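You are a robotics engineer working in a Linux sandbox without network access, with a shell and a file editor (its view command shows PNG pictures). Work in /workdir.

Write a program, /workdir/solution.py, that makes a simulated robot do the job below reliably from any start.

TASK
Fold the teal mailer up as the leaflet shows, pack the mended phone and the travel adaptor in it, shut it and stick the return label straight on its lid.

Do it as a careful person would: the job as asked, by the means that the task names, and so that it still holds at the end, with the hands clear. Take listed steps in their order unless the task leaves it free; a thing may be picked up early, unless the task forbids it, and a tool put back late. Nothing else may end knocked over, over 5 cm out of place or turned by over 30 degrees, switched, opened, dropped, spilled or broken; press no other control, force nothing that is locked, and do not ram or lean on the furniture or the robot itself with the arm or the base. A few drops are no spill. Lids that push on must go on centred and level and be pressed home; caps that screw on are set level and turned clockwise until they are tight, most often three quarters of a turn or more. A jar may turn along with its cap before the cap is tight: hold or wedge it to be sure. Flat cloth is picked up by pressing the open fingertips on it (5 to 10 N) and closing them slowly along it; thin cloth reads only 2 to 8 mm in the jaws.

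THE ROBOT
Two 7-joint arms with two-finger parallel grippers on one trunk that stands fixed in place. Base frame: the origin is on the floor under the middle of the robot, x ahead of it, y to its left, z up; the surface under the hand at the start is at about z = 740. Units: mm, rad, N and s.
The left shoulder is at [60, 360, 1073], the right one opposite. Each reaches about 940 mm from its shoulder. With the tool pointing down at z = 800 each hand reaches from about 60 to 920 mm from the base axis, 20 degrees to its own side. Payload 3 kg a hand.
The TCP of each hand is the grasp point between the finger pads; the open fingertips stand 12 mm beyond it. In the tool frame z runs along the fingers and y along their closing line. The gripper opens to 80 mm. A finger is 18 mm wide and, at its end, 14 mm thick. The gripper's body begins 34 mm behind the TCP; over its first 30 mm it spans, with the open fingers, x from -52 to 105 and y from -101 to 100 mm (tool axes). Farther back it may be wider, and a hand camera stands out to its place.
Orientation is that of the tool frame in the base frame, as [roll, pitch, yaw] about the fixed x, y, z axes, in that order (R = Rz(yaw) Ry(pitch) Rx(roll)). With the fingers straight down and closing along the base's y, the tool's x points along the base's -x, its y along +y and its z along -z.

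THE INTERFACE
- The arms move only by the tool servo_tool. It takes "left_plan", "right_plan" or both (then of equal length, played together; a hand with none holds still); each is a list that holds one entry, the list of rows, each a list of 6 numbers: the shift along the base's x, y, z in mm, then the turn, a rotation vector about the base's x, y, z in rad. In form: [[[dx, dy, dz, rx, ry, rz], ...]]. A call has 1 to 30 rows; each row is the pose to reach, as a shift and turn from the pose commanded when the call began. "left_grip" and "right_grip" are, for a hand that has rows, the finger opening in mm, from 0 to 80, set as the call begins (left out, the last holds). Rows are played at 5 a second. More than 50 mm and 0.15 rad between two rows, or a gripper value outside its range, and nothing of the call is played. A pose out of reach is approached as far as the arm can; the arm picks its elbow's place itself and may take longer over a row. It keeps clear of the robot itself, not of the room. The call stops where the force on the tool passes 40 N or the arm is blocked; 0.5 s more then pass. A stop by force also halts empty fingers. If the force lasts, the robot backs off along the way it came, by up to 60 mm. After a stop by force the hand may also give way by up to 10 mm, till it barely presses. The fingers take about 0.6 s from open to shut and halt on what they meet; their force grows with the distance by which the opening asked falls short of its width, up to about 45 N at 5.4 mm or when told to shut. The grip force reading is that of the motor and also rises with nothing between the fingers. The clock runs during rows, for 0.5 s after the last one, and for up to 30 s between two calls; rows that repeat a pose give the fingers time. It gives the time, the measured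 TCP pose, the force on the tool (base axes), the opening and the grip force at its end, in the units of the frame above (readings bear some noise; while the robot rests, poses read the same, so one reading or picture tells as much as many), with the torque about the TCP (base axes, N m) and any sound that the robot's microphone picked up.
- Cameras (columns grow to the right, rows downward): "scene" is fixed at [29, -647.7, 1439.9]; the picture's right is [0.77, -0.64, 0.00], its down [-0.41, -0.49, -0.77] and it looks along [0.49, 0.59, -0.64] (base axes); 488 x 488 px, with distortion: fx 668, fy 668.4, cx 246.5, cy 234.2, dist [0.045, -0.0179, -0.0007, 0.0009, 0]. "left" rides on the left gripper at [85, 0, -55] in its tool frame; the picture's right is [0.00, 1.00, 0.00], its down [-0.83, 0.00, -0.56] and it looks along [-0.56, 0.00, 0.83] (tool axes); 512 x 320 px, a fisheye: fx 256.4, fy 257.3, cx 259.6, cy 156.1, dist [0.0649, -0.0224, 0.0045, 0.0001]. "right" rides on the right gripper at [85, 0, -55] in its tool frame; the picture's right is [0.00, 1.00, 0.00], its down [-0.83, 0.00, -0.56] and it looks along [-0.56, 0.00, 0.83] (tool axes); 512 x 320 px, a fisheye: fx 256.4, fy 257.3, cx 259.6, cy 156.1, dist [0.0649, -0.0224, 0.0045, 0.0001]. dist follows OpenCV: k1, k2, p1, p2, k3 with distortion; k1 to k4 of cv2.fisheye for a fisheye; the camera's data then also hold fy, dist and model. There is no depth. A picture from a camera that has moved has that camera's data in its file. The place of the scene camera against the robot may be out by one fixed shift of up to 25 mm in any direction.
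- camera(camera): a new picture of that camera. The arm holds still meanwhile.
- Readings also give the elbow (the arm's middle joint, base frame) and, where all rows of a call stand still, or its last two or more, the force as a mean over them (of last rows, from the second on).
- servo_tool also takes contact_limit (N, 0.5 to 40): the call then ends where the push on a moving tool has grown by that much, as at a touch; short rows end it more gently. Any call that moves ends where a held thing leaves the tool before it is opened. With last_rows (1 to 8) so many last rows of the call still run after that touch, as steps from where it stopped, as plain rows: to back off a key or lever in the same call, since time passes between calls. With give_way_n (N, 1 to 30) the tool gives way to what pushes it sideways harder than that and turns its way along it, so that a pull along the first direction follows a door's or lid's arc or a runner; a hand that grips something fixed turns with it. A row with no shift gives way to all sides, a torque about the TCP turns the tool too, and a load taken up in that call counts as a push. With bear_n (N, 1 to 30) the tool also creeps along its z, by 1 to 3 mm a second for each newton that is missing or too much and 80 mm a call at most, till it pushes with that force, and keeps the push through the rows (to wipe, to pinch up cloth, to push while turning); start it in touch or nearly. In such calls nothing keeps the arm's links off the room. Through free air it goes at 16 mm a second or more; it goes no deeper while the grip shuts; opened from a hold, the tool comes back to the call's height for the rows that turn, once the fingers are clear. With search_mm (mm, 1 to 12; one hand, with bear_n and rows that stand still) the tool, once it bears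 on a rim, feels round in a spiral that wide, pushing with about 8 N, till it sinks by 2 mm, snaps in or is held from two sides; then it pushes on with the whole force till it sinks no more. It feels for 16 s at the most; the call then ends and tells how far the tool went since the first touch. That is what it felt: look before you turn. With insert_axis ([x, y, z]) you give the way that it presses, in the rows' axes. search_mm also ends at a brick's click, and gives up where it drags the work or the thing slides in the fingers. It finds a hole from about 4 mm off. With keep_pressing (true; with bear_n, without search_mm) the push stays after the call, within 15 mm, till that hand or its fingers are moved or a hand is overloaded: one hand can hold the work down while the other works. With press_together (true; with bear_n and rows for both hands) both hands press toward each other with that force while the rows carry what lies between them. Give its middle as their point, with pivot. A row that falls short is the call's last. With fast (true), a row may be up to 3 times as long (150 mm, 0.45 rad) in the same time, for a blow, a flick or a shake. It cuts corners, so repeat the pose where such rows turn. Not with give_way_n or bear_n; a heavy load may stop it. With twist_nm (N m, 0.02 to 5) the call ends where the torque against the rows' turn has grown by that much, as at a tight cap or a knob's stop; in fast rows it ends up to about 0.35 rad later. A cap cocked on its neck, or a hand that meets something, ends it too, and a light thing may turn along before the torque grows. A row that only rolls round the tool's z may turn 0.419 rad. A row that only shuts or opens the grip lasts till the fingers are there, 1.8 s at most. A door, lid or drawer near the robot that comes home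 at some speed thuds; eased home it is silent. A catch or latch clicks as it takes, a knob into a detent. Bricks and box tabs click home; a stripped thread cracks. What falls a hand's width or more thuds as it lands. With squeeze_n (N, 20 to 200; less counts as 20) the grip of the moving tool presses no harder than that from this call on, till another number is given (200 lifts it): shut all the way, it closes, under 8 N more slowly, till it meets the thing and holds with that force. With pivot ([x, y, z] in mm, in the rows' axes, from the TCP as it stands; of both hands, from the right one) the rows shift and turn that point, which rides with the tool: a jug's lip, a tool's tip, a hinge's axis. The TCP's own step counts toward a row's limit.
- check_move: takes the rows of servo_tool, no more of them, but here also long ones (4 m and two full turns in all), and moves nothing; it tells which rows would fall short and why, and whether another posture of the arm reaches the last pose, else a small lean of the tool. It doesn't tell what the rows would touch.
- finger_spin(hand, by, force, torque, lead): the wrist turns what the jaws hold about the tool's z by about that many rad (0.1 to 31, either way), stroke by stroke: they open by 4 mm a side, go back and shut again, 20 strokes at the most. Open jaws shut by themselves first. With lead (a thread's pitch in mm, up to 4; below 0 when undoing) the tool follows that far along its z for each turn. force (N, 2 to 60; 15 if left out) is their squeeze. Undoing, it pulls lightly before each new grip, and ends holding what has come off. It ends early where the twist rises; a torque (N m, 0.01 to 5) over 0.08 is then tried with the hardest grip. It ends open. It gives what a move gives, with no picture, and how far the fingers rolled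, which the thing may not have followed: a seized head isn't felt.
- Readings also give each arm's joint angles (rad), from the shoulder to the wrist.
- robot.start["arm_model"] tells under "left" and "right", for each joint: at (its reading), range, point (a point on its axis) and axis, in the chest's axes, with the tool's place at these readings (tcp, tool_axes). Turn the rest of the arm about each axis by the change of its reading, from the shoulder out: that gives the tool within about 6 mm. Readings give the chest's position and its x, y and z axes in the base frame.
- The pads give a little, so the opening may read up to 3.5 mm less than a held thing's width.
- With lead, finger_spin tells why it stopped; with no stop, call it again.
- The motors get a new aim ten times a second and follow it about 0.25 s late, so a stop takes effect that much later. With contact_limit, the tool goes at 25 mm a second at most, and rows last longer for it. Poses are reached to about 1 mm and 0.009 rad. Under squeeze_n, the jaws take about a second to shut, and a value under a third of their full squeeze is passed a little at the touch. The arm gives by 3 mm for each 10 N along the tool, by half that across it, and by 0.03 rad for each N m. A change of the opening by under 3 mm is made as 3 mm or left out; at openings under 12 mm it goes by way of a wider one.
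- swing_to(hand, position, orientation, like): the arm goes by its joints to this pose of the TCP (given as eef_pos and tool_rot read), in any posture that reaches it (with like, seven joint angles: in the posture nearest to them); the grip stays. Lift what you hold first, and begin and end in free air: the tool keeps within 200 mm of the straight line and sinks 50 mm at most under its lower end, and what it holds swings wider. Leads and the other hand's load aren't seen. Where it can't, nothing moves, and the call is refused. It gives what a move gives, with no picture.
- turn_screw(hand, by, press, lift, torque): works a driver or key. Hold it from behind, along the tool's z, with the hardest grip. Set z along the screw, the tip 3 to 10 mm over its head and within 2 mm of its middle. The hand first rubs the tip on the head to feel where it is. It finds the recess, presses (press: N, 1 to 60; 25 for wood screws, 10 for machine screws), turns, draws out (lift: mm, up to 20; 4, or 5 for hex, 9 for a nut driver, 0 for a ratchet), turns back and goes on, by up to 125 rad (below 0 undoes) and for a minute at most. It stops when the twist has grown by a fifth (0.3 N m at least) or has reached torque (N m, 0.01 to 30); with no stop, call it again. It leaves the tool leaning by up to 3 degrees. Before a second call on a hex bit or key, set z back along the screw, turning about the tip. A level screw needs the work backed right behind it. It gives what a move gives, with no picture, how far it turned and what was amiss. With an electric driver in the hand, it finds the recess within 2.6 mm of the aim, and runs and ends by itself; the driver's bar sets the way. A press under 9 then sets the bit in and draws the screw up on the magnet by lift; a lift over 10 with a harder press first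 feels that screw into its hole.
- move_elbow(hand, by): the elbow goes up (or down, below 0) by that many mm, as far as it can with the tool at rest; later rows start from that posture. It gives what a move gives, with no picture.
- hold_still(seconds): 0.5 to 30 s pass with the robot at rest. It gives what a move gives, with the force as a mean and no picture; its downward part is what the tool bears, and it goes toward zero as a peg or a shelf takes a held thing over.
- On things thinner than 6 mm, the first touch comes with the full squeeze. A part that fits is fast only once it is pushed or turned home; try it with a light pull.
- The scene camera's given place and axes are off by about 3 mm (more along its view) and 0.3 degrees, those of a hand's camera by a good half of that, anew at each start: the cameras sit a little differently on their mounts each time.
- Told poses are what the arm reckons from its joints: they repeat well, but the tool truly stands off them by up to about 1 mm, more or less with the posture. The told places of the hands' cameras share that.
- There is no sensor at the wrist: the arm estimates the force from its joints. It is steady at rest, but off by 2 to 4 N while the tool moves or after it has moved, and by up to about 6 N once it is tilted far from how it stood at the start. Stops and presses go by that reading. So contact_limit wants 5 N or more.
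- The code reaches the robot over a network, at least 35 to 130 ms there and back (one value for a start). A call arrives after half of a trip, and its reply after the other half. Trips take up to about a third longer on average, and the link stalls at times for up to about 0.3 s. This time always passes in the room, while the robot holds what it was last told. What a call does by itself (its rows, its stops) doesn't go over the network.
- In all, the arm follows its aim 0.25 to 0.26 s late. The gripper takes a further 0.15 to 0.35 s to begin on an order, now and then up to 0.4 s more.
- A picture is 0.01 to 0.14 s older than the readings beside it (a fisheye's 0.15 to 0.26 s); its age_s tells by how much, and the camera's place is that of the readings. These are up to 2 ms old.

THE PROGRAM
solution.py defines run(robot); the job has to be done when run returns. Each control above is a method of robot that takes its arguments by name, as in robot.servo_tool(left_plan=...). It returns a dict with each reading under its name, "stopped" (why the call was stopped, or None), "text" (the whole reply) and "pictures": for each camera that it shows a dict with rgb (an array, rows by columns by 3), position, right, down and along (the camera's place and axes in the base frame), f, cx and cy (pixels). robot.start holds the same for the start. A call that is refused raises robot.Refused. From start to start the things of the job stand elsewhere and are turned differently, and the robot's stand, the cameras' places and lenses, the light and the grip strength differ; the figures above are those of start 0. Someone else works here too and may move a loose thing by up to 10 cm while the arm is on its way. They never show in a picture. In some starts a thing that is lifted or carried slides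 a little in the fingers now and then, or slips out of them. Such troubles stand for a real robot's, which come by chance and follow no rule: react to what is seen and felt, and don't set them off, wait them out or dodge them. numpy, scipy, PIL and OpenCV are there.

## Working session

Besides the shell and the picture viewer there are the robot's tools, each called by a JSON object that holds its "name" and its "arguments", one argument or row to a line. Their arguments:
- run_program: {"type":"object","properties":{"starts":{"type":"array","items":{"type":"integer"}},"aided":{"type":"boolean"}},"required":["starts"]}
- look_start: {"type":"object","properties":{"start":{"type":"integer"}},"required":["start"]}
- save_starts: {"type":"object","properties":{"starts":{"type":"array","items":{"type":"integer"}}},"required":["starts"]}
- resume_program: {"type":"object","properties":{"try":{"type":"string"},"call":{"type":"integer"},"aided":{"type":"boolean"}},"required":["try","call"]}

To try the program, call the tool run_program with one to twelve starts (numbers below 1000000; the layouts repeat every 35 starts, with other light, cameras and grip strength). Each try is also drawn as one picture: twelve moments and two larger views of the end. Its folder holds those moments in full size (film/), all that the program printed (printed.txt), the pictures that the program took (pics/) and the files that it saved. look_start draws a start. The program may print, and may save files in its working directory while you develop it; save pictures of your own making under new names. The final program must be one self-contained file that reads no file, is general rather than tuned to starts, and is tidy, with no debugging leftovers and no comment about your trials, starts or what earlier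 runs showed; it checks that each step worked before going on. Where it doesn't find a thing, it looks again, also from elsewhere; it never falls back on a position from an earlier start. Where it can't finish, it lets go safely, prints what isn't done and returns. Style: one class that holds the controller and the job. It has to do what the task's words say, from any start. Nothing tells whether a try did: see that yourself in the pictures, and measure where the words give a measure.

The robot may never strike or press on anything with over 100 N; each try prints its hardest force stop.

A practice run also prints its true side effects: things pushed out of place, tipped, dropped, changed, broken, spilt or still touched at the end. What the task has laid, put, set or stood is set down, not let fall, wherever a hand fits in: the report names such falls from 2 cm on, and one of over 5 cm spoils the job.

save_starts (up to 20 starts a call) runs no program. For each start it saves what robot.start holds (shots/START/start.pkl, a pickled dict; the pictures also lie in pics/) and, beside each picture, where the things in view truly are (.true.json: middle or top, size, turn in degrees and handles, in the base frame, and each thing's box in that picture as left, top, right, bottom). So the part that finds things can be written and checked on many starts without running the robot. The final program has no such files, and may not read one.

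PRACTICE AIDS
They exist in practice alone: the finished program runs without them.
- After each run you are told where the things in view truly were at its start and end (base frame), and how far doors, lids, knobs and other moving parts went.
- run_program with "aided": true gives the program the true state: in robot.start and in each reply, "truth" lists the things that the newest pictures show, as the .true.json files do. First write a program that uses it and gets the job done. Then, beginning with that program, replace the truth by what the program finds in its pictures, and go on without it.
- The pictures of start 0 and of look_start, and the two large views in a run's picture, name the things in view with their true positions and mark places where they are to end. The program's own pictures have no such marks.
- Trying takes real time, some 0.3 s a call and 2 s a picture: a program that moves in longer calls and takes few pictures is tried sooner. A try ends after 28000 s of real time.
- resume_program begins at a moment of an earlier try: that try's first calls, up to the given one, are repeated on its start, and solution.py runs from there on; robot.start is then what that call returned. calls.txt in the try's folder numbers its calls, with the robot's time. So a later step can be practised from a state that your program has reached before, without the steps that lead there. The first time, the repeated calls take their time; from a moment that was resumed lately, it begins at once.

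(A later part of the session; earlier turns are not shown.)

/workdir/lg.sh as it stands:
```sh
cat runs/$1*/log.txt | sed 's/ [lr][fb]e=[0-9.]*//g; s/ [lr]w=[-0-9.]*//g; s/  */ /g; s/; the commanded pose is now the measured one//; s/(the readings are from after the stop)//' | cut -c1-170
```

{"name": "resume_program", "arguments": {
  "try": "150_start3522",
  "call": 330,
  "aided": true
}}

```text
start 3522: the program ran to its end; ended at 568 s after 29 calls; force stops 1, the hardest at 60 N; side effects: ret box front is still touched; ret box left front ear is still touched; ret box left back ear is still touched; picture: runs/155_start3522/film.png
truly, at the start (base frame, mm): teal mailer middle [492.0, -27.0, 741.0], turned -78.0 degrees; mended phone middle [698.0, 176.0, 748.0], turned -167.0 degrees; teal mailer inside top [496.0, -26.0, 743.0], turned -78.0 degrees; travel adaptor middle [561.0, 293.0, 751.0], turned 45.0 degrees; return label middle [519.0, -379.0, 815.0], turned -78.0 degrees; label feeder middle [569.0, -369.0, 777.0], turned -78.0 degrees; teal mailer right inner wall middle [531.0, -212.0, 741.0], turned to -0.0 degrees (shut 90.0, open 0.0); teal mailer right wall top middle [524.0, -178.0, 741.0], turned to -0.0 degrees (shut 90.0, open 0.0); teal mailer right outer wall middle [517.0, -144.0, 741.0], turned to -0.0 degrees (shut 90.0, open 0.0); teal mailer right front ear middle [435.0, -149.0, 741.0], turned to -0.0 degrees (shut 90.0, open 0.0); teal mailer right back ear middle [594.0, -115.0, 741.0], turned to 0.0 degrees (shut 90.0, open 0.0); teal mailer front wall middle [411.0, -44.0, 741.0], turned to -0.0 degrees (shut 90.0, open 0.0); teal mailer right lid wing middle [674.0, -91.0, 741.0], turned to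 0.0 degrees (shut 90.0, open 0.0); teal mailer left inner wall middle [454.0, 158.0, 741.0], turned to -0.0 degrees (shut 90.0, open 0.0); teal mailer back wall middle [574.0, -10.0, 741.0], turned to -0.0 degrees (shut 90.0, open 0.0); teal mailer left wall top middle [461.0, 125.0, 741.0], turned to -0.0 degrees (shut 90.0, open 0.0)
truly, at the end (base frame, mm): teal mailer middle [535.0, 140.0, 741.0], turned -91.0 degrees; mended phone middle [782.0, 421.0, 748.0], turned -90.0 degrees; teal mailer inside top [539.0, 140.0, 743.0], turned -91.0 degrees; travel adaptor middle [776.0, 325.0, 751.0], turned 87.0 degrees; teal mailer left front ear middle [508.0, 230.0, 771.0], turned to 78.3 degrees (shut 90.0, open 0.0); teal mailer right wall top middle [533.0, 55.0, 805.0], turned to 90.2 degrees (shut 90.0, open 0.0); teal mailer right lid wing middle [584.0, 39.0, 854.0], turned to -1.5 degrees (shut 90.0, open 0.0); teal mailer left back ear middle [566.0, 228.0, 771.0], turned to 80.2 degrees (shut 90.0, open 0.0); teal mailer left outer wall middle [538.0, 260.0, 742.0], turned to 0.7 degrees (shut 90.0, open 0.0); teal mailer right inner wall middle [533.0, 59.0, 774.0], turned to 89.2 degrees (shut 90.0, open 0.0); teal mailer right outer wall middle [533.0, 52.0, 773.0], turned to 89.6 degrees (shut 90.0, open 0.0); teal mailer right front ear middle [504.0, 56.0, 771.0], turned to 89.5 degrees (shut 90.0, open 0.0); teal mailer front wall middle [484.0, 141.0, 773.0], turned to 90.7 degrees (shut 90.0, open 0.0); teal mailer left lid wing middle [589.0, 239.0, 854.0], turned to -2.8 degrees (shut 90.0, open 0.0); teal mailer lid middle [585.0, 139.0, 854.0], turned to -1.2 degrees (shut 90.0, open 0.0); teal mailer left inner wall middle [540.0, 329.0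, 743.0], turned to 0.0 degrees (shut 90.0, open 0.0)
truly, parts that move: teal mailer right inner wall turns from 90 (shut) to 0 (open) degrees: -0 at the start, -0 to 123.1 on the way, 89.2 at the end; teal mailer right wall top turns from 90 (shut) to 0 (open) degrees: -0 at the start, -0 to 90.3 on the way, 90.2 at the end; teal mailer right outer wall turns from 90 (shut) to 0 (open) degrees: -0 at the start, -0 to 90.5 on the way, 89.6 at the end; teal mailer right front ear turns from 90 (shut) to 0 (open) degrees: -0 at the start, -0 to 90 on the way, 89.5 at the end; teal mailer right back ear turns from 90 (shut) to 0 (open) degrees: 0 at the start, 0 to 0 on the way, 0 at the end; teal mailer front wall turns from 90 (shut) to 0 (open) degrees: -0 at the start, -0 to 91.4 on the way, 90.7 at the end; teal mailer right lid wing turns from 90 (shut) to 0 (open) degrees: 0 at the start, -2.1 to 0 on the way, -1.5 at the end; teal mailer left inner wall turns from 90 (shut) to 0 (open) degrees: -0 at the start, -0 to -0 on the way, 0 at the end
The mailer is folded, packed, shut and labelled.
```

```bash
cd /workdir; sh lg.sh 155
```

```text
[323] open [ 3. 1. -1.] w 40.0 gf 0.2 tab 50.4 15.9 rt 45.7 F 91.1 b 91.5
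[325] pre12 [-1. 2. 19.] w 40.0 gf 0.6 tab 50.9 13.1 rt 64.7 F 91.0 b 91.4
[327] pre4 [-4. 2. 32.] w 40.0 gf 0.7 tab 49.5 11.7 rt 79.1 F 90.9 b 91.3
[329] up [ 2. 2. -0.] w 40.0 gf 0.3 tab 47.7 16.5 rt 59.1 F 91.0 b 91.4
[333] pinched [ 0. 3. -0.] w 9.1 gf 30.3 tab 82.0 3.1 rt 64.7 F 90.5 b 91.2
[339] z11 [-0. 3. 20.] w 9.4 gf 19.3 tab 81.9 2.6 rt 69.4 F 90.6 b 91.2
[340] # ['heard: click', 'stopped in row 3 (right hand): the force on the tool passed its limit at 60 N ']
[341] z-6 [3. 2. 0.] w 9.6 gf 6.3 tab 81.9 0.2 rt 90.3 F 90.6 b 91.1
[343] z12 [-1. 6. 13.] w 9.6 gf 6.9 tab 81.9 0.2 rt 90.3 F 90.6 b 91.1
```

```bash
cd /workdir && wc -l src/*.py && cat mkfinal.sh && cat src/e_job.py
```

```text
  182 src/a_head.py
  276 src/b_arms.py
  283 src/c_eyes.py
  379 src/d_scene.py
  798 src/e_job.py
 1918 total
cat src/*.py | sed "s/robot.start.get('arm_model')/robot.start['arm_model']/" > solution.py
    # ---------------------------------------------------------------- holding the mailer

    def look(self, hand, **changes):
        """Measures the mailer with a free hand's camera, from that hand's side.

        Folds that have just been made are given as (likely angle, doubt); side_ is that side.
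        """
        changes = {name.replace('side_', hand + '_').replace('_', ' '): value
                   for name, value in changes.items()}
        for place in (at(115, 15, 240), at(130, 50, 280), at(100, -10, 260)):
            self.reach(hand, [mirror(place @ tool(0, 8), SIDE[hand])], 80)
            if self.measure([self.picture(hand)], changes):
                return
        raise Trouble('the mailer does not look as it should')

    def demand(self, name, low, high):
        if not low <= self.folds[name] <= high:
            raise Trouble(f'the {name} panel stands at {self.folds[name]:.0f} degrees')

    def check_pinch(self, hand, low=1.2, high=5.5):
        if not low < self.width(hand) < high:
            raise Trouble(f'the {hand} hand has missed the card')

    def pin(self, hand, pose, force):
        """Presses the card onto the table with shut fingertips."""
        self.reach(hand, [at(z=9) @ pose], 0)
        free = self.force(hand)[2]
        self.move(hand, at(z=-1.5) @ pose, step=3)
        deeper = np.clip((force - self.force(hand)[2] + free) / 3, 0, 5)
        self.move(hand, at(z=-1.5 - deeper) @ pose, step=1.5)

    @staticmethod
    def on_front(x, angle, up, camera=0, lean=0):
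        """A grip on the front wall at that angle, x toward the left and up from its crease."""
        return (at(0, -51.5, 1.5) @ rz(180) @ rx(angle) @ at(x, up) @ rx(-90) @ ry(lean)
                @ tool(camera))

    def front_grip(self, hand, x, lean, up=46, angle=90):
        return mirror(self.on_front(x, angle, up, lean=lean), -SIDE[hand])

    def hold_front(self, hand, x=58, lean=17, up=46, then=()):
        """Sees to it that this hand, and it alone, pinches the front wall from above."""
        if self.holder == hand:
            return
        leaning = self.folds['front'] < 78
        angle = 70 if self.folds['front'] < 46 else 90 - 2 * leaning
        grip = self.front_grip(hand, x, lean, up, angle)
        wide = at(*leaning * vec(0, -14 * sind(angle), -14 * cosd(angle))) @ grip
        self.reach(hand, [at(z=50) @ wide, grip, *then], 66 if leaning else 38)
        self.move(hand, at(z=-4) @ wide, step=20)
        free = self.force(hand)[2]
        self.move(hand, [at(z=-2) @ wide, at(z=-1) @ grip], 0, step=5, hold=2)
        for _ in range(3):
            push = self.force(hand)[2] - free
            if push < 7 and self.width(hand) < 5:
                break
            self.lift(hand, push / 3 + 2, 0, hold=3)
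            self.jaws(hand, 6)
            self.move(hand, at(z=-1) @ grip, step=3)
            self.jaws(hand, 0)
        self.check_pinch(hand)
        if angle < 88:
            self.move(hand, [self.front_grip(hand, x, lean, up, a) for a in (80, 90)], step=10)
        self.let_go(OTHER[hand])
        self.holder, self.folds['front'] = hand, 90

    def release(self, hand, opening):
        """Opens from a hard pinch. Card can cling to a pad then; a gentle pinch mostly frees it."""
        held = self.width(hand)
        for spare in (-0.2, 0.3, -0.5, 0.5):
            self.jaws(hand, held + 12)
            self.jaws(hand, max(held + spare, 0))
            if 2 < self.last[hand + '_grasp_force'] < 25:
                break
        self.jaws(hand, opening)

    def part(self, hand, opening, away):
        """Lets go of the card and moves away; the jaws then feel whether it has come along."""
        grip = self.here(hand)
        for _ in range(6):
            self.release(hand, opening)
            self.move(hand, away, step=15)
            self.jaws(hand, 0)
            if self.width(hand) < 1.2:
                return
            self.move(hand, grip, step=10)
        raise Trouble(f'the card clings to the {hand} hand')

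    def let_go(self, hand):
        if self.holder == hand:
            self.part(hand, 26, at(0, -8, 38) @ self.here(hand))
            self.holder = None
            self.move(hand, at(0, -32, 32) @ self.here(hand))

    def shift_to(self, x, y):
        """The motion, in its own frame, that sets the mailer square at a place."""
        return inv(self.box) @ at(x, y, self.TABLE) @ rz(-90)

    def drag(self, hand, y):
        shift = self.shift_to(530, y)
        if apart(shift, np.eye(4)) > 7:
            self.move(hand, shift @ self.here(hand), step=20, load=True)
            self.box = self.box @ shift

    @staticmethod
    def prod(hand, x, y, z, front=0, out=0):
        """Fingertips at a point on that hand's side, leaning to the front and outward."""
        return mirror(put((x, y, z), ry(out) @ rx(front) @ tool(270)), SIDE[hand])

    # ---------------------------------------------------------------- folding

    def fold_front(self):
        """Takes the front wall where it reaches over the edge and creases it."""
        hand = 'right'

        def grip(angle):
            return self.on_front(-50, angle, 47, 180)

        def under(out, z):
            return put((50, -114 - out, 1.5 + z), at(*-grip(50)[:3, 3]) @ grip(50), (0, 22, -10))

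        self.pin('left', put((-70, 10, 0), tool(0, 30), (-9, 0, 12)), 16)
        self.reach(hand, [under(30, 60), under(30, -7), grip(50), grip(115)], 44)
        self.move(hand, under(30, -7), step=20, slack=10)
        self.move(hand, under(2, -7), step=20)
        self.move(hand, grip(50), step=10)
        self.jaws(hand, 10)
        self.lift('left', 3)
        self.jaws(hand, 0)
        self.check_pinch(hand)
        self.home('left')
        self.move(hand, [grip(a) for a in range(49, 125, 5)], turn_step=6)
        self.move(hand, [grip(a) for a in range(120, 79, -10)])
        self.move(hand, at(y=50) @ grip(80))
        self.box = self.box @ at(y=50)
        self.move(hand, [grip(73), grip(66)])
        self.part(hand, 26, grip(66) @ at(z=-40))
        self.look(hand, front=(56, 12))
        self.demand('front', 35, 90)

    def fold_back(self):
        """Tips the base up about the back wall's crease while the lid stays on the table."""
        hand, other = 'right', 'left'

        def grip(tip, angle, y=0, z=-2):
            return (at(0, y + 51.5, z + 1.5) @ rx(-tip) @ at(0, -51.5, -1.5)
                    @ self.front_grip(hand, 64, 20, angle=angle))

        swing = [grip(*way) for way in ((10, 84, 2), (20, 78, 2), (32, 68, 3), (45, 57, 3),
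                                        (58, 46, 4), (70, 36, 4), (82, 26, 4), (95, 15, 4),
                                        (108, 5, 4))]
        press = [grip(*way) for way in ((118, 1, 14), (128, 0, 22), (139, 0, 29))]
        shift = self.shift_to(max(self.edge - 30, 430), self.left_line)
        self.hold_front(hand, 64, 20, then=shift @ np.array([grip(0, 84)] + swing + press))
        self.move(hand, shift @ grip(0, 84, 0, 0), step=25, load=True)
        self.box = self.box @ shift
        self.pin(other, mirror(put((45, 195, 0), rx(-12) @ tool(0, -20), (9, 0, 12)), -1), 20)
        self.move(hand, swing, step=12, turn_step=6, load=True)
        self.lift(other, 20)
        self.move(other, [at(*way) @ self.here(other) for way in ((-60, 30, 10), (-140, 30, 100))])
        self.home(other)
        self.move(hand, press, step=12, turn_step=6, load=True, slack=35)
        self.last = self.robot.hold_still(seconds=9)
        self.box = self.box @ at(y=25)
        down = [grip(tip, 90 - 0.75 * tip, 0, 8) for tip in range(72, -1, -12)]
        self.move(hand, [grip(130, 4), grip(115, 12), grip(100, 20), grip(85, 29, 0, 3)] + down[:4],
                  step=20, load=True)
        shift = self.shift_to(530, self.left_line)
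        self.move(hand, shift @ np.array(down[4:] + [grip(0, 91, 0, -1)]), step=25, load=True)
        self.box = self.box @ shift
        self.travel_height = 1030
        self.look(other, back=(69, 10), lid=(0, 8))
        self.demand('back', 50, 95)

    def fold_ears(self, hand):
        """Turns both ears of a side in, and pushes them on till they stay."""
        def pinch(end, angle):
            crease = at(0, 51.5 * end, 1.5) @ rx(-2 * (end > 0)) @ at(84.9) @ rz(-end * angle)
            height, attitude = (35, ry(36) @ tool(0)) if end > 0 else (30, ry(3) @ tool(180))
            return mirror(crease @ put((34, 0, height), attitude), SIDE[hand])

        def push(end, x, z=28):
            return self.prod(hand, x, 3 + 24 * end, z, 12, 20)

        for ear, end, above, opening in ((hand + ' front ear', -1, at(z=55), 30),
                                         (hand + ' back ear', 1, at(SIDE[hand] * 55, 0, 35), 46)):
            if self.folds[ear] > 55:
                continue
            first = self.folds[ear] if self.folds[ear] > 12 else 0
            turns = [pinch(end, angle) for angle in np.linspace(first, 90, 10)]
            self.reach(hand, [above @ turns[0], *turns[::3], push(end, 41)], opening)
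            self.move(hand, turns[0], step=15)
            self.jaws(hand, 0)
            self.check_pinch(hand)
            self.folds[ear] = max(first, 20)
            self.move(hand, turns[1:], turn_step=6)
            self.release(hand, 26)
            self.move(hand, [push(end, 72), push(end, 41)], step=8, hold=25)
            self.folds[ear] = 83
            self.move(hand, [push(end, 74), push(end, 90, 85)], step=20)
        self.look(hand, side_front_ear=(83, 5), side_back_ear=(82, 5))
        self.demand(hand + ' front ear', 55, 110)
        self.demand(hand + ' back ear', 55, 110)

    def push_ears(self, hand):
        """Pushes a side's ears in once more: they creep out, and the side flap jams under them."""
        def push(end, x, z=32):
            return self.prod(hand, x, 22 * end, z, 19 + 8 * end, 20)

        self.reach(hand, [push(-1, 130, 70), push(-1, 68), push(1, 130), push(1, 68)], 0)
        for end in (-1, 1):
            self.move(hand, push(end, 130), step=20)
            self.move(hand, push(end, 68), step=8, hold=20)
            self.move(hand, push(end, 130), step=20)
        self.move(hand, push(-1, 150, 50), step=20)

    def left_ears(self):
        self.hold_front('right', 64, 20)
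        self.fold_ears('left')

    def right_ears(self):
        self.hold_front('left')
        self.rise('right', 950)
        self.drag('left', self.right_line)
        self.look('right')
        self.fold_ears('right')

    def raise_side(self, hand):
        """Lifts the mailer a little, slips the fingers under its side flap and creases it up."""
        other, held = OTHER[hand], self.here(OTHER[hand])

        def tips(*ways):
            return [mirror(put(way, rx(40) @ tool(90)), SIDE[hand]) for way in ways]

        if self.folds[hand + ' outer'] > 25:
            return
        if hand == 'left' or self.folds[hand + ' top'] > 15:
            self.push_ears(hand)
        self.reach(hand, tips((194, -70, 70), (191, -20, 30), (125, -30, 94)), 0, 900)
        self.go({hand: tips((194, -70, 32)), other: at(0, 15, 62) @ held}, step=15)
        self.move(hand, tips((194, -15, 30), (192, -15, 38)), step=15)
        self.go({hand: tips((190, -30, 42)), other: at(z=-3.5) @ held}, step=15)
        self.move(hand, tips((183, -30, 52), (168, -30, 68), (148, -30, 84), (125, -30, 94),
                             (104, -30, 96)), step=15, hold=20)
        self.move(hand, tips((131, -30, 96), (165, -30, 80), (175, -85, 80), (175, -85, 150)),
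                  step=25)
        self.lift(other, -3.5, step=2, hold=2, contact_limit=12)
        self.move(other, at(z=self.pose(other)[2, 3] - self.TABLE - held[2, 3]) @ held)
        self.check_pinch(other)
        self.folds[hand + ' top'] = 35  # the flap bends there if its first crease has not given
        self.look(hand, side_outer=(45, 10), side_top=(0, 10))
        self.demand(hand + ' outer', 25, 80)

    def raise_right(self):
        self.hold_front('left')
        self.drag('left', self.right_line)
        self.raise_side('right')

    def clamp_left(self):
        """Gathers the front and back walls upright in the left jaws and presses the mailer down."""
        hand, bear = 'left', dict(bear_n=20, insert_axis=[0, 0, -1])

        def wedge(angle, roll):
            corner = apply(at(-88, 51.5, 1.5) @ rx(angle - 90), vec(0, -38, 50.8))
            return put(corner, rx(-roll) @ mirror(ry(78) @ tool(180), -1), (-9, -45, 0))

        self.hold_front('right', 35, 0)
        self.look(hand)
        self.reach(hand, [at(-50, 0, 8) @ wedge(64, 16), at(z=8) @ wedge(64, 16), wedge(90, 0)], 62)
        self.move(hand, at(z=7) @ wedge(64, 16), step=15)
        self.move(hand, [wedge(a, 16) for a in range(64, 91, 2)] + [wedge(90, 0)],
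                  step=3, turn_step=3, hold=3, **bear)
        self.move(hand, at(0, 3, -1.5) @ self.here(hand), 46, hold=6, keep_pressing=True, **bear)
        self.let_go('right')
        self.look('right', back=(89, 4))
        self.demand('back', 82, 97)
        self.clamp_height = self.pose('left')[2, 3]

    def roll_side(self, hand):
        """Rolls a side flap over the ears and down inside them."""
        def push(x, z, out):
            return self.prod(hand, x, -10, z, 4, out)

        def curl(x, z, out):
            return push(x, z, out) @ at(y=-27 * SIDE[hand])

        over = [curl(*way) for way in ((71, 93, 25), (63, 79, 25), (57, 68, 23), (52, 56, 15),
                                       (50, 42, 7))] + [self.prod(hand, 76, -10, 28)]
        self.reach(hand, [push(225, 45, 35), push(135, 97, 22)] + over, 0)
        self.move(hand, [push(195, 55, 35), push(165, 80, 28), push(135, 95, 22),
                         push(112, 95, 22)], step=15)
        self.jaws(hand, 40)
        self.clicked = False
        self.move(hand, over[:-1], step=6, turn_step=4, contact_limit=16)
        if self.last['stopped']:
            self.move(hand, over[1], step=6, turn_step=4)
            if hand == 'right':
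                self.ease_clamp()
            self.move(hand, over[2:-1], step=6, turn_step=4)
        self.folds.update({hand + ' outer': 52, hand + ' top': 35, hand + ' inner': 65})
        self.move(hand, over[-1], step=6, turn_step=4)
        self.move(hand, self.prod(hand, 82, -10, 27), 24, step=2, hold=3)
        self.pinch_wall(hand)

    def pinch_wall(self, hand):
        """Squeezes a side wall flat; as its tab scrapes over the base, in several goes."""
        for _ in range(6):
            with suppress(Trouble):
                self.move(hand, self.prod(hand, 84.5, -10, 23), step=2, hold=1)
                self.jaws(hand, 0, 4)
            if self.width(hand) < 11.5:
                break
            self.jaws(hand, 26)
< truncated lines 322-489 >
        self.let_go(hand)
        self.look(hand, lid=(-22, 10))
        grip = self.prod(hand, 85, -24, 42, 25)
        self.reach(hand, [at(z=45) @ grip, grip], 28)
        self.move(hand, grip, step=10)
        self.jaws(hand, 0)
        self.check_pinch(hand, 6, 14)
        if self.folds['flap'] < 55:
            self.square_wing('right')

    def fold_flap(self):
        hand = 'right'

        def grip(lid, flap, up=45):
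            return (self.lid(lid) @ at(25, 99.6) @ rx(flap) @ at(y=up) @ rx(-90) @ ry(20) @ tool(0))

        bend = [grip(-20 - 0.4 * flap, flap) for flap in range(0, 121, 15)]
        if self.folds['flap'] > 55:
            self.reach(hand, [grip(-35, 64, 95), self.gable(0), self.on_lid(90)], 64)
            return
        self.reach(hand, [grip(-18, 8, 90), grip(-18, 8)] + bend, 64)
        self.move(hand, grip(-20, 4), step=15)
        self.jaws(hand, 0)
        self.check_pinch(hand)
        self.move(hand, bend[1:], step=12, turn_step=5, hold=35)
        self.folds['flap'] = 72
        self.move(hand, [grip(-55, 98), grip(-35, 64)], step=12, turn_step=5)
        self.release(hand, 40)
        self.withdraw(hand, 45)

    @staticmethod
    def finger(point, lean, offset):
        """The right hand leaning to the front, with a spot between its fingertips at a point."""
        return put(point, rx(lean) @ ry(8) @ tool(0), (0, offset, 12))

    def on_flap(self, lid, flap, up, off=0):
        return apply(self.lid(lid) @ at(15, 99.6) @ rx(flap), vec(0, up, -1.5 - off))

    def gable(self, lid, opening=38, flap=119):
        """Open jaws astride the flap's crease, where lid and flap are 38 apart."""
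        lean = lid / 2 - 12
        a = np.radians(lid - lean)
        b = np.radians(180 - flap) - a
        depth = (38 - 1.5 / np.cos(a) - 1.5 / np.cos(b)) / (np.tan(a) + np.tan(b))
        return self.finger(self.on_flap(lid, flap, depth / np.cos(b) + 1.5 * np.tan(b)), lean,
                           opening / 2)

    def on_lid(self, lid, opening=62):
        """The far finger on the lid, where it stands at the end of the gable's way."""
        return self.finger(apply(self.lid(lid), vec(15, 60.2, -1.5)), 22, -opening / 2)

    def bend_flap_in(self):
        """Sweeps the flap down with one finger, till lid and flap stand as a gable in the jaws."""
        hand = 'right'

        def sweep(lid, flap, off=0):
            over = lid + flap > 90
            return self.finger(self.on_flap(lid, flap, 49 - 11 * over, off), 0, 45 - 12 * over)

        self.move(hand, at(z=40) @ sweep(-35, 66, 8), 64)
        self.move(hand, [sweep(-35, 66, 8), sweep(-26, 78), sweep(-18, 90)], step=8)
        self.move(hand, [sweep(-20, 105), sweep(-25, 115)], step=6)
        self.move(hand, [self.gable(-12, 64, 118), self.gable(0, 64)], step=5)
        for opening in (50, 38):
            self.move(hand, self.gable(0, opening), opening, step=3, hold=2)
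        self.part('left', 28, at(0, -12, 36) @ self.here('left'))
        self.move('left', at(-70, -38, 24) @ self.here('left'), step=20)

    def tuck_flap(self):
        """Steers the flap down behind the front wall, with the left camera watching.

        It is kept off that wall till its tip is past the thumb notch, where it could catch.
        """
        hand = 'right'

        def watch(lid):
            self.folds.update(lid=lid, flap=119)
            self.measure([self.picture('left')], {'lid': (lid, 6), 'flap': (119, 6)})

        self.reach('left', [at(-150, -20, 200) @ tool(180, -5)], 80)
        for lids in ((10, 20, 30), (40, 50), (56, 61)):
            self.move(hand, [self.gable(lid) for lid in lids], step=8, turn_step=4)
            watch(lids[-1])
        for deepest in (68, 69, 69):
            self.move(hand, [self.gable(64), self.gable(deepest)], step=3, turn_step=2)
            for more, opening in ((1, 46), (2, 54), (4, 62)):
                self.move(hand, self.on_lid(deepest + more, opening), opening, step=2, hold=1)
            self.move(hand, [self.on_lid(76), self.on_lid(84)], step=3, contact_limit=12)
            if not self.last['stopped']:
                self.folds.update(lid=84, flap=92)
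                self.home('left')
                return
            for opening in (62, 54, 46, 38):
                self.move(hand, self.on_lid(64, opening), opening, step=2, hold=1)
            watch(64)
        raise Trouble('the flap catches')

    def press_lid(self):
        hand = 'right'
        if self.here(hand)[2, 3] > 90:
            self.reach(hand, [self.on_lid(self.folds['lid'] - 12), self.on_lid(96)], 62)
            self.move(hand, self.on_lid(86), step=3)
        self.move(hand, self.on_lid(91), step=1.5)
        self.move(hand, self.on_lid(96), step=1, hold=40)
        self.lift(hand, 60)
        self.look(hand, lid=(90, 8), flap=(88, 3))
        self.demand('lid', 85, 97)
        self.travel_height = 950

    # ---------------------------------------------------------------- the label

    def on_label(self, bend, opening=0, out=2, z=0, tilt=0):
        """A pinch on the label's near left corner, in the frame of the label lying flat.

        Its near third is bent up by bend, and the rest is tilted up about its far edge.
        """
        tab = 21.3 + out
        return put((-36, 32 - 42.7 * cosd(tilt) - tab * cosd(bend),
                    z + 42.7 * sind(tilt) + tab * sind(bend)),
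                   rx(self.label_slant) @ tool(0), (0, opening / 2, 1))

    def reach_label(self, hand):
        """Goes above the label's corner, more steeply where the arm has no room otherwise.

        Gives the label's frame and the opening of the jaws.
        """
        self.reach(hand, [self.things['label'] @ at(10, -80, 200) @ tool(270, 10)], 80,
                   frame=np.eye(4))
        self.things['label'] = self.seek('label', [self.picture(hand)])
        frame = self.things['label'] @ at(z=THINGS['label'][2])
        for self.label_slant in (42, 38, 34):
            opening, out = 17.4 / sind(self.label_slant), self.label_slant - 22
            path = [frame @ self.on_label(*way) for way in (
                (0, opening, out, 40), (0, opening, out, -5), (45,), (48, 0, 2, 60))]
            if self.poise(hand, path, self.travel_height):
                self.move(hand, path[0], opening, frame=np.eye(4))
                return frame, opening
        raise Trouble('the label is out of reach')

    def take_label(self):
        """Bends the label's free corner up, pinches it and twists it off the liner."""
        hand, pinch = 'right', self.on_label
        if self.label_hand:
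            return
        for _ in range(4):
            frame, opening = self.reach_label(hand)
            seen = self.fit_thing('label', [self.picture(hand)], self.things['label'])
            if seen is not None and norm(step_to(seen, self.things['label'])[:2]) < 4:
                break
        else:
            raise Trouble('the label is not where it was seen')
        self.move(hand, [at(z=-45) @ inv(frame) @ self.aim[hand], pinch(0, opening, 0, -5)],
                  step=10, frame=frame)
        self.move(hand, [pinch(bend, opening, bend / 30) for bend in (0, 15, 30, 43)], step=3,
                  frame=frame)
        free = self.force(hand)
        self.move(hand, pinch(45, 12, 1), 12, step=3, frame=frame)
        self.move(hand, pinch(48), 0, step=2, hold=4, frame=frame)
        middle = at(*pinch(48)[:3, 3])
        for twist in (3, 3, 4, 5, 3, 6, 4, 7):
            for y, z in ((-5, 2), (-3, 8), (-3, 14)):
                self.move(hand, at(0, y, z) @ middle @ ry(twist) @ inv(middle) @ pinch(48),
                          step=2, turn_step=2, hold=3, frame=frame)
                if z > 2 and norm(self.force(hand) - free) > 6.5:
                    break
            else:
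                self.label_hand = hand
                self.move(hand, at(0, -10, 60) @ pinch(48), step=15, frame=frame)
                return
            self.move(hand, at(0, 1, -1) @ pinch(48), step=3, frame=frame)
        raise Trouble('the label does not come off')

    def label_offset(self, place):
        """How the label that is being laid lies against its place, as the left camera sees it."""
        outline = raised(loop(rect(-44, 44, -10, 32), 3), 0)

        def model(x):
            return [apply(place @ flat(*x[:3]) @ at(y=32) @ rx(-12 - x[3]) @ at(y=-32), outline)]

        x, share = self.fit([self.picture('left')], model, (6, 6, 8, 4), 'bright',
                            (12, 9, 6, 4, 3, 3))
        if share < 0.3:
            self.label_hand = None
            raise Trouble('the label is not in the hand')
        return flat(*x[:3])

    def stick_label(self):
        """Lays the label on the lid, tacks it with the left hand and presses all of it on."""
        hand, other = 'right', 'left'

        def lay(*tilts):
            return [self.on_label(48, tilt=tilt) for tilt in tilts]

        def tack(x, y, z):
            return put((x, y, z), rx(-30) @ tool(90), (9, 0, 12))

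        place = frame = self.box @ at(20, 1, 64.5)
        self.reach(hand, [at(z=50) @ lay(52)[0], *lay(0)], frame=frame)
        self.reach(other, [at(35, 110, 150) @ tool(270, 34)], 80, frame=place)
        for last in (False, False, True):
            self.move(hand, at(z=6) @ lay(52)[0], step=15, frame=frame)
            self.move(hand, lay(52, 40, 30, 20, 10), step=4, frame=frame)
            offset = self.label_offset(place)
            if last or (norm(offset[:2, 3]) < 3.5 and abs(yaw_of(offset)) < 1.5):
                break
            self.move(hand, lay(30, 52), step=8, frame=frame)
            frame = place @ inv(offset) @ inv(place) @ frame
        self.move(hand, lay(4), step=4, frame=frame)
        self.move(other, at(-130, 110, 170) @ tool(270, 10), frame=place)
        self.reach(other, [tack(-110, 90, 70), tack(-20, 40, 30), tack(-20, 24, 0)], 0, frame=place)
        self.move(other, [tack(-20, 40, 30), tack(-20, 24, 8)], step=15, frame=place)
        self.move(other, tack(-20, 24, -3), step=2, hold=3, frame=place)
        self.label_hand = None
        self.move(hand, self.on_label(48, 8, 4, 1, 4), 8, step=2, hold=3, frame=frame)
        self.move(hand, self.on_label(48, 8, 22, 1, 4), step=3, frame=frame)
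        clear = self.on_label(48, 8, 60, 1, 4)
        self.move(hand, [clear, at(150, -20, 30) @ clear], frame=frame)
        self.home(hand)
        self.lift(other, 30)
        self.move(other, put((0, 0, 12), tool(90)), step=20, frame=place)
        for y, way in ((21, 1), (0, -1), (-21, 1)):
            for x in (-29 * way, 0, 29 * way):
                self.move(other, put((x, y, 5), tool(90)), step=12, frame=place)
                self.move(other, put((x, y, y / 25 - 4), tool(90)), step=2.5, hold=1, frame=place)
                self.lift(other, 9)
        self.look(other, lid=(90, 8))
        self.demand('lid', 85, 97)
        self.reach(other, [at(-10, 0, 170) @ tool(180, 10)])
        base = at(20, 1, 64.5 - THINGS['label'][2])
        seen = self.fit_thing('label', [self.picture(other)], self.box @ base)
        if seen is None or abs(yaw_of(inv(self.box) @ seen)) > 5:
            raise Trouble('the label does not lie straight on the lid')
        self.home(other)

    def clear_table(self):
        self.lay_out()
        for name in sorted(('phone', 'adaptor'), key=lambda name: -self.things[name][0, 3]):
            self.park(name)

    # ---------------------------------------------------------------- the whole job

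    def clear_hand(self, hand):
        """Sets down what a hand carries, opens it and takes it up and away."""
        with suppress(Trouble, self.robot.Refused):
            if self.holder == hand:
                self.let_go(hand)
            elif self.width(hand) > 35 and self.last[hand + '_grasp_force'] > 15:
                self.lift(hand, self.TABLE + 12 - self.aim[hand][2, 3], contact_limit=8)
        with suppress(Trouble, self.robot.Refused):
            self.jaws(hand, np.clip(self.width(hand) + 16, 50, 80))
        with suppress(Trouble, self.robot.Refused):
            if self.aim[hand][2, 3] < 900:
                self.withdraw(hand, 60)
            self.rise(hand, self.travel_height)

    def free_hands(self, keep=()):
        for hand in sorted(('right', 'left'), key=lambda hand: hand == self.holder):
            if hand not in keep:
                self.clear_hand(hand)

    def recover(self):
        """Frees the hands, but for a sound hold on mailer or label, and finds the mailer anew."""
        if self.holder and not 1.2 < self.width(self.holder) < 5.5:
            self.holder = None
        self.free_hands(keep=(self.holder, self.label_hand))
        if self.folds.get('front', 0) > 30:
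            if not self.holder:
                self.home('right')
            loose = self.folds['right inner'] < 80 and not self.holder
            doubts = {name: (angle, 10) for name, angle in self.folds.items()}
            self.look(OTHER[self.holder or 'right'],
                      **{**doubts, **({'front': (60, 12), 'back': (69, 12)} if loose else {})})

    def stages(self):
        return {
            'find the things': [self.survey],
            'make room on the table': [self.clear_table],
            'fold the front wall': [self.bring_blank, self.fold_front],
            'fold the back wall': [self.fold_back],
            'turn in the left ears': [self.left_ears],
            'turn in the right ears': [self.right_ears],
            'lock the right wall': [self.raise_right, self.clamp_left, self.roll_right],
            'lock the left wall': [self.raise_left, self.roll_left],
            'open the lid wide': [self.open_lid],
            'pack the phone': [self.pack_phone],
            'pack the adaptor': [self.pack_adaptor],
            'fold the left wing': [self.left_wing],
            'fold the right wing': [self.right_wing],
            'tuck the flap in': [self.hold_side, self.fold_flap, self.bend_flap_in, self.tuck_flap],
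            'press the lid home': [self.press_lid],
            'stick the label on': [self.take_label, self.stick_label]}

    def attempt(self, name, steps):
        """Does a stage, with up to three goes; tells whether it worked."""
        for go in range(3):
            try:
                if go:
                    self.recover()
                for step in steps:
                    step()
                return True
            except (Trouble, self.robot.Refused) as trouble:
                print(f'Trouble while trying to {name}: {trouble}')
        return False

    def work(self):
        stages = self.stages()
        for number, (name, steps) in enumerate(stages.items()):
            if not self.attempt(name, steps):
                self.free_hands()
                print('Not done:', ', '.join(list(stages)[number:]))
                return
        print('The mailer is folded, packed, shut and labelled.')


def run(robot):
    MailerJob(robot).work()
```

```bash
cd /workdir && sed -n 318,492p src/e_job.py; cat exp.py | head -60
```

```text
        def press(z, grip=None, step=1.5):
            x, y = (85, -10) + max(22 - z, 0) * yielding
            with suppress(Trouble):
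                self.move(hand, self.prod(hand, x, y, z), grip, step=step, hold=4)

        # A pressing arm yields inward and to the back, so its aim leads the other way.
        yielding = vec(0.22, -0.13) if hand == 'right' else vec(0.12, -0.13)
        snug, opening = self.width(hand) + 1, 8.5
        for step in (9, 11, 12, 13, 14, 14):
            press(23, 14)
            press(13)
            if not self.clicked:
                press(21.5, step=3)
                press(21.5, opening)
                press(11)
                if self.width(hand) > snug:
                    opening -= 0.7
                elif self.last[hand + '_grasp_force'] > 12:
                    opening += 0.5
            if not self.clicked:
                press(-6, step=step)
                press(12)
            press(23, 16, 3)
            if self.clicked:
                press(13)
                press(23, step=3)
                self.lift(hand, 69, 30)
                self.folds.update({f'{hand} {name}': 90 for name in
                                   ('outer', 'top', 'inner', 'front ear', 'back ear')}, back=90)
                return
            self.pinch_wall(hand)
        raise Trouble(f'the {hand} tab does not click home')

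    def ease_clamp(self):
        """Lets the front and back walls lean out a little, so that the side wall fits between."""
        height = self.clamp_height + 2.3
        if self.pose('left')[2, 3] < height - 1:
            self.lift('left', max(self.force('left')[2], 0) / 3, hold=2)
            for _ in range(2):
                self.lift('left', height - self.pose('left')[2, 3], hold=2)
            self.aim['left'] = self.pose('left')

    def roll_right(self):
        self.roll_side('right')
        self.ease_clamp()
        self.seat_tab('right')
        clamp = self.here('left')
        self.move('left', at(0, -3, 3) @ clamp, 58, hold=3)
        self.move('left', [at(-30, -3, 12) @ clamp, at(-60, -3, 60) @ clamp])
        self.home('left')
        self.look('right', side_outer=(90, 8), side_inner=(90, 8))
        self.demand('right outer', 84, 96)

    def raise_left(self):
        self.hold_front('right', up=50)
        self.drag('right', self.left_line)
        self.raise_side('left')

    def roll_left(self):
        self.roll_side('left')
        self.seat_tab('left')
        self.look('left', side_outer=(90, 8), side_inner=(90, 8))
        self.demand('left outer', 84, 96)

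    # ---------------------------------------------------------------- packing

    def open_lid(self):
        """Bends the lid back with the hand's body, to make room for packing."""
        def tips(*ways):
            return [put((-40, y, z), ry(-8) @ tool(180)) for y, z in ways]

        self.hold_front('right', up=50)
        self.reach('left', tips((-62, 76), (10, 76), (10, 28)), 0)
        self.move('left', tips((-20, 76), (10, 70), (10, 28)), step=10, hold=20)
        self.move('left', tips((10, 70), (-10, 110)), step=15)
        self.look('left', lid=(-44, 10))
        self.demand('lid', -80, -25)

    def pack(self, name, grips, way, bases):
        """Carries a thing into the box and sees that it lies there, on one of these heights."""
        way = [at(-170, 0, 50) @ way[0], at(z=60) @ way[0]] + way
        self.carry_thing(name, grips, lambda grip: list(self.box @ np.array(way)))
        self.look('left', lid=(-46, 10))
        inside, corners = vec(80, 50), THINGS[name][0] * np.array(rect(-1, 1, -1, 1))
        for place in (at(-70, -10, 170), at(-40, -20, 190), at(-90, -25, 160)):
            self.reach('left', [place @ tool(180, 5)], 80)
            views = [self.picture('left')]
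            for base in bases:
                seen = self.find_thing(name, views, base, gap(self.grid, self.box, inside) < 0)
                if seen is not None and gap(apply(seen, corners), self.box, inside).max() < 6:
                    self.things[name] = seen
                    return
        raise Trouble(f'the {name} is not seen lying in the box')

    def pack_phone(self):
        grip = put((-47, 0, 6), ry(-12) @ tool(180))
        way = [put((x, 0, z), ry(4) @ tool(180)) for x, z in ((-72, 88), (-50, 74), (-50, 37))]
        self.pack('phone', [rz(a) @ grip for a in (90, 270)], way, [3])

    def pack_adaptor(self):
        self.pack('adaptor', [put((0, 0, 13), tool(a)) for a in range(0, 360, 90)],
                  [put((-35, 11, z), tool(180)) for z in (85, 50, 33)], [19, 3])

    # ---------------------------------------------------------------- shutting

    @staticmethod
    def lid(angle):
        """The lid's frame (y up the lid, z out of its inside), 0 upright and 90 shut."""
        return at(0, 51.5, 64.5) @ rx(90 + angle)

    def fold_wing(self, hand, leaning):
        """Sweeps a wing over with one finger from behind and squeezes it onto the lid."""
        crease = at(76.9, 58) @ rz(-90)
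        attitude = self.lid(-4) @ crease @ rz(18) @ rx(-90) @ tool(180)
        attitude[:3, 3] = 0
        finger = (0, np.sign(attitude[:3, 1] @ self.lid(-4)[:3, 2]) * 35, 12)

        def tip(angle, out, ahead):
            point = apply(self.lid(angle) @ crease, vec(0, out, ahead))
            return mirror(put(point, attitude, finger), SIDE[hand])

        path = [tip(leaning, 75, -16), tip(leaning, 33, -16), tip((leaning - 4) / 2, 33, -5)]
        path += [tip(-4, *way) for way in ((33, 5), (24, 22), (8, 32), (-8, 33), (-22, 30))]
        if self.folds[hand + ' wing'] > 55:
            return
        self.reach(hand, path, 56)
        self.move(hand, path[1:4], step=12)
        self.move(hand, path[4:], step=8)
        self.move(hand, tip(-4, -22, 33), 0, hold=40)
        self.jaws(hand, 64)
        self.withdraw(hand, 70)
        self.look(hand, side_wing=(100, 8), lid=(-22, 10))
        self.demand(hand + ' wing', 55, 130)

    def square_wing(self, hand):
        """Pinches a wing square to the lid."""
        pinch = self.prod(hand, 77, 52, 133, 12)
        self.reach(hand, [at(0, -8, 40) @ pinch, pinch], 44)
        self.move(hand, pinch, step=15)
        self.move(hand, pinch, 0, hold=3)
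        self.check_pinch(hand)
        self.release(hand, 44)
        self.move(hand, at(0, -8, 40) @ pinch, step=15)
        self.folds[hand + ' wing'] = 90

    def left_wing(self):
        self.hold_front('right', up=50)
        self.fold_wing('left', -52)
        self.square_wing('left')

    def right_wing(self):
        if self.holder != 'left':
            self.let_go('right')
            self.home('right')
            self.look('left', lid=(-24, 10))
            self.hold_front('left', 35, 0, 53)
        self.fold_wing('right', -35)

    def hold_side(self):
        """Changes to a hold on the left wall, out of the way of the lid and its flap."""
        hand = 'left'
        self.demand('lid', -80, 12)
        self.let_go('right')
        self.home('right')
        self.let_go(hand)
        self.look(hand, lid=(-22, 10))
        grip = self.prod(hand, 85, -24, 42, 25)
        self.reach(hand, [at(z=45) @ grip, grip], 28)
        self.move(hand, grip, step=10)
        self.jaws(hand, 0)
        self.check_pinch(hand, 6, 14)
        if self.folds['flap'] < 55:
            self.square_wing('right')

    def fold_flap(self):
def experiment(s):
    s.ease_clamp(); s.clicked=False; mv=s.move
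    def move(hand,path,grip=None,**k):
        try: mv(hand,path,grip,**k)
        finally:
            if np.ndim(path)==2 and path[2,3]<25: tab(s,'z%.0f'%(path[2,3]-12))
    s.move('right',s.prod('right',76,-10,26),40,step=2,hold=3); tab(s,'open')
    for z in (12,4):
        with suppress(Trouble): s.move('right',s.prod('right',76+0.22*(22-z),-10-0.13*(22-z),z),step=2,hold=8)
        tab(s,f'pre{z}')
    s.move('right',s.prod('right',76,-10,28),step=3); tab(s,'up')
    s.move('right', s.prod('right', 82, -10, 27), 24, step=2, hold=3); s.pinch_wall('right'); tab(s,'pinched')
    s.move=move
    try: s.seat_tab('right')
    except Trouble as e: s.log(e)
    del s.move
```

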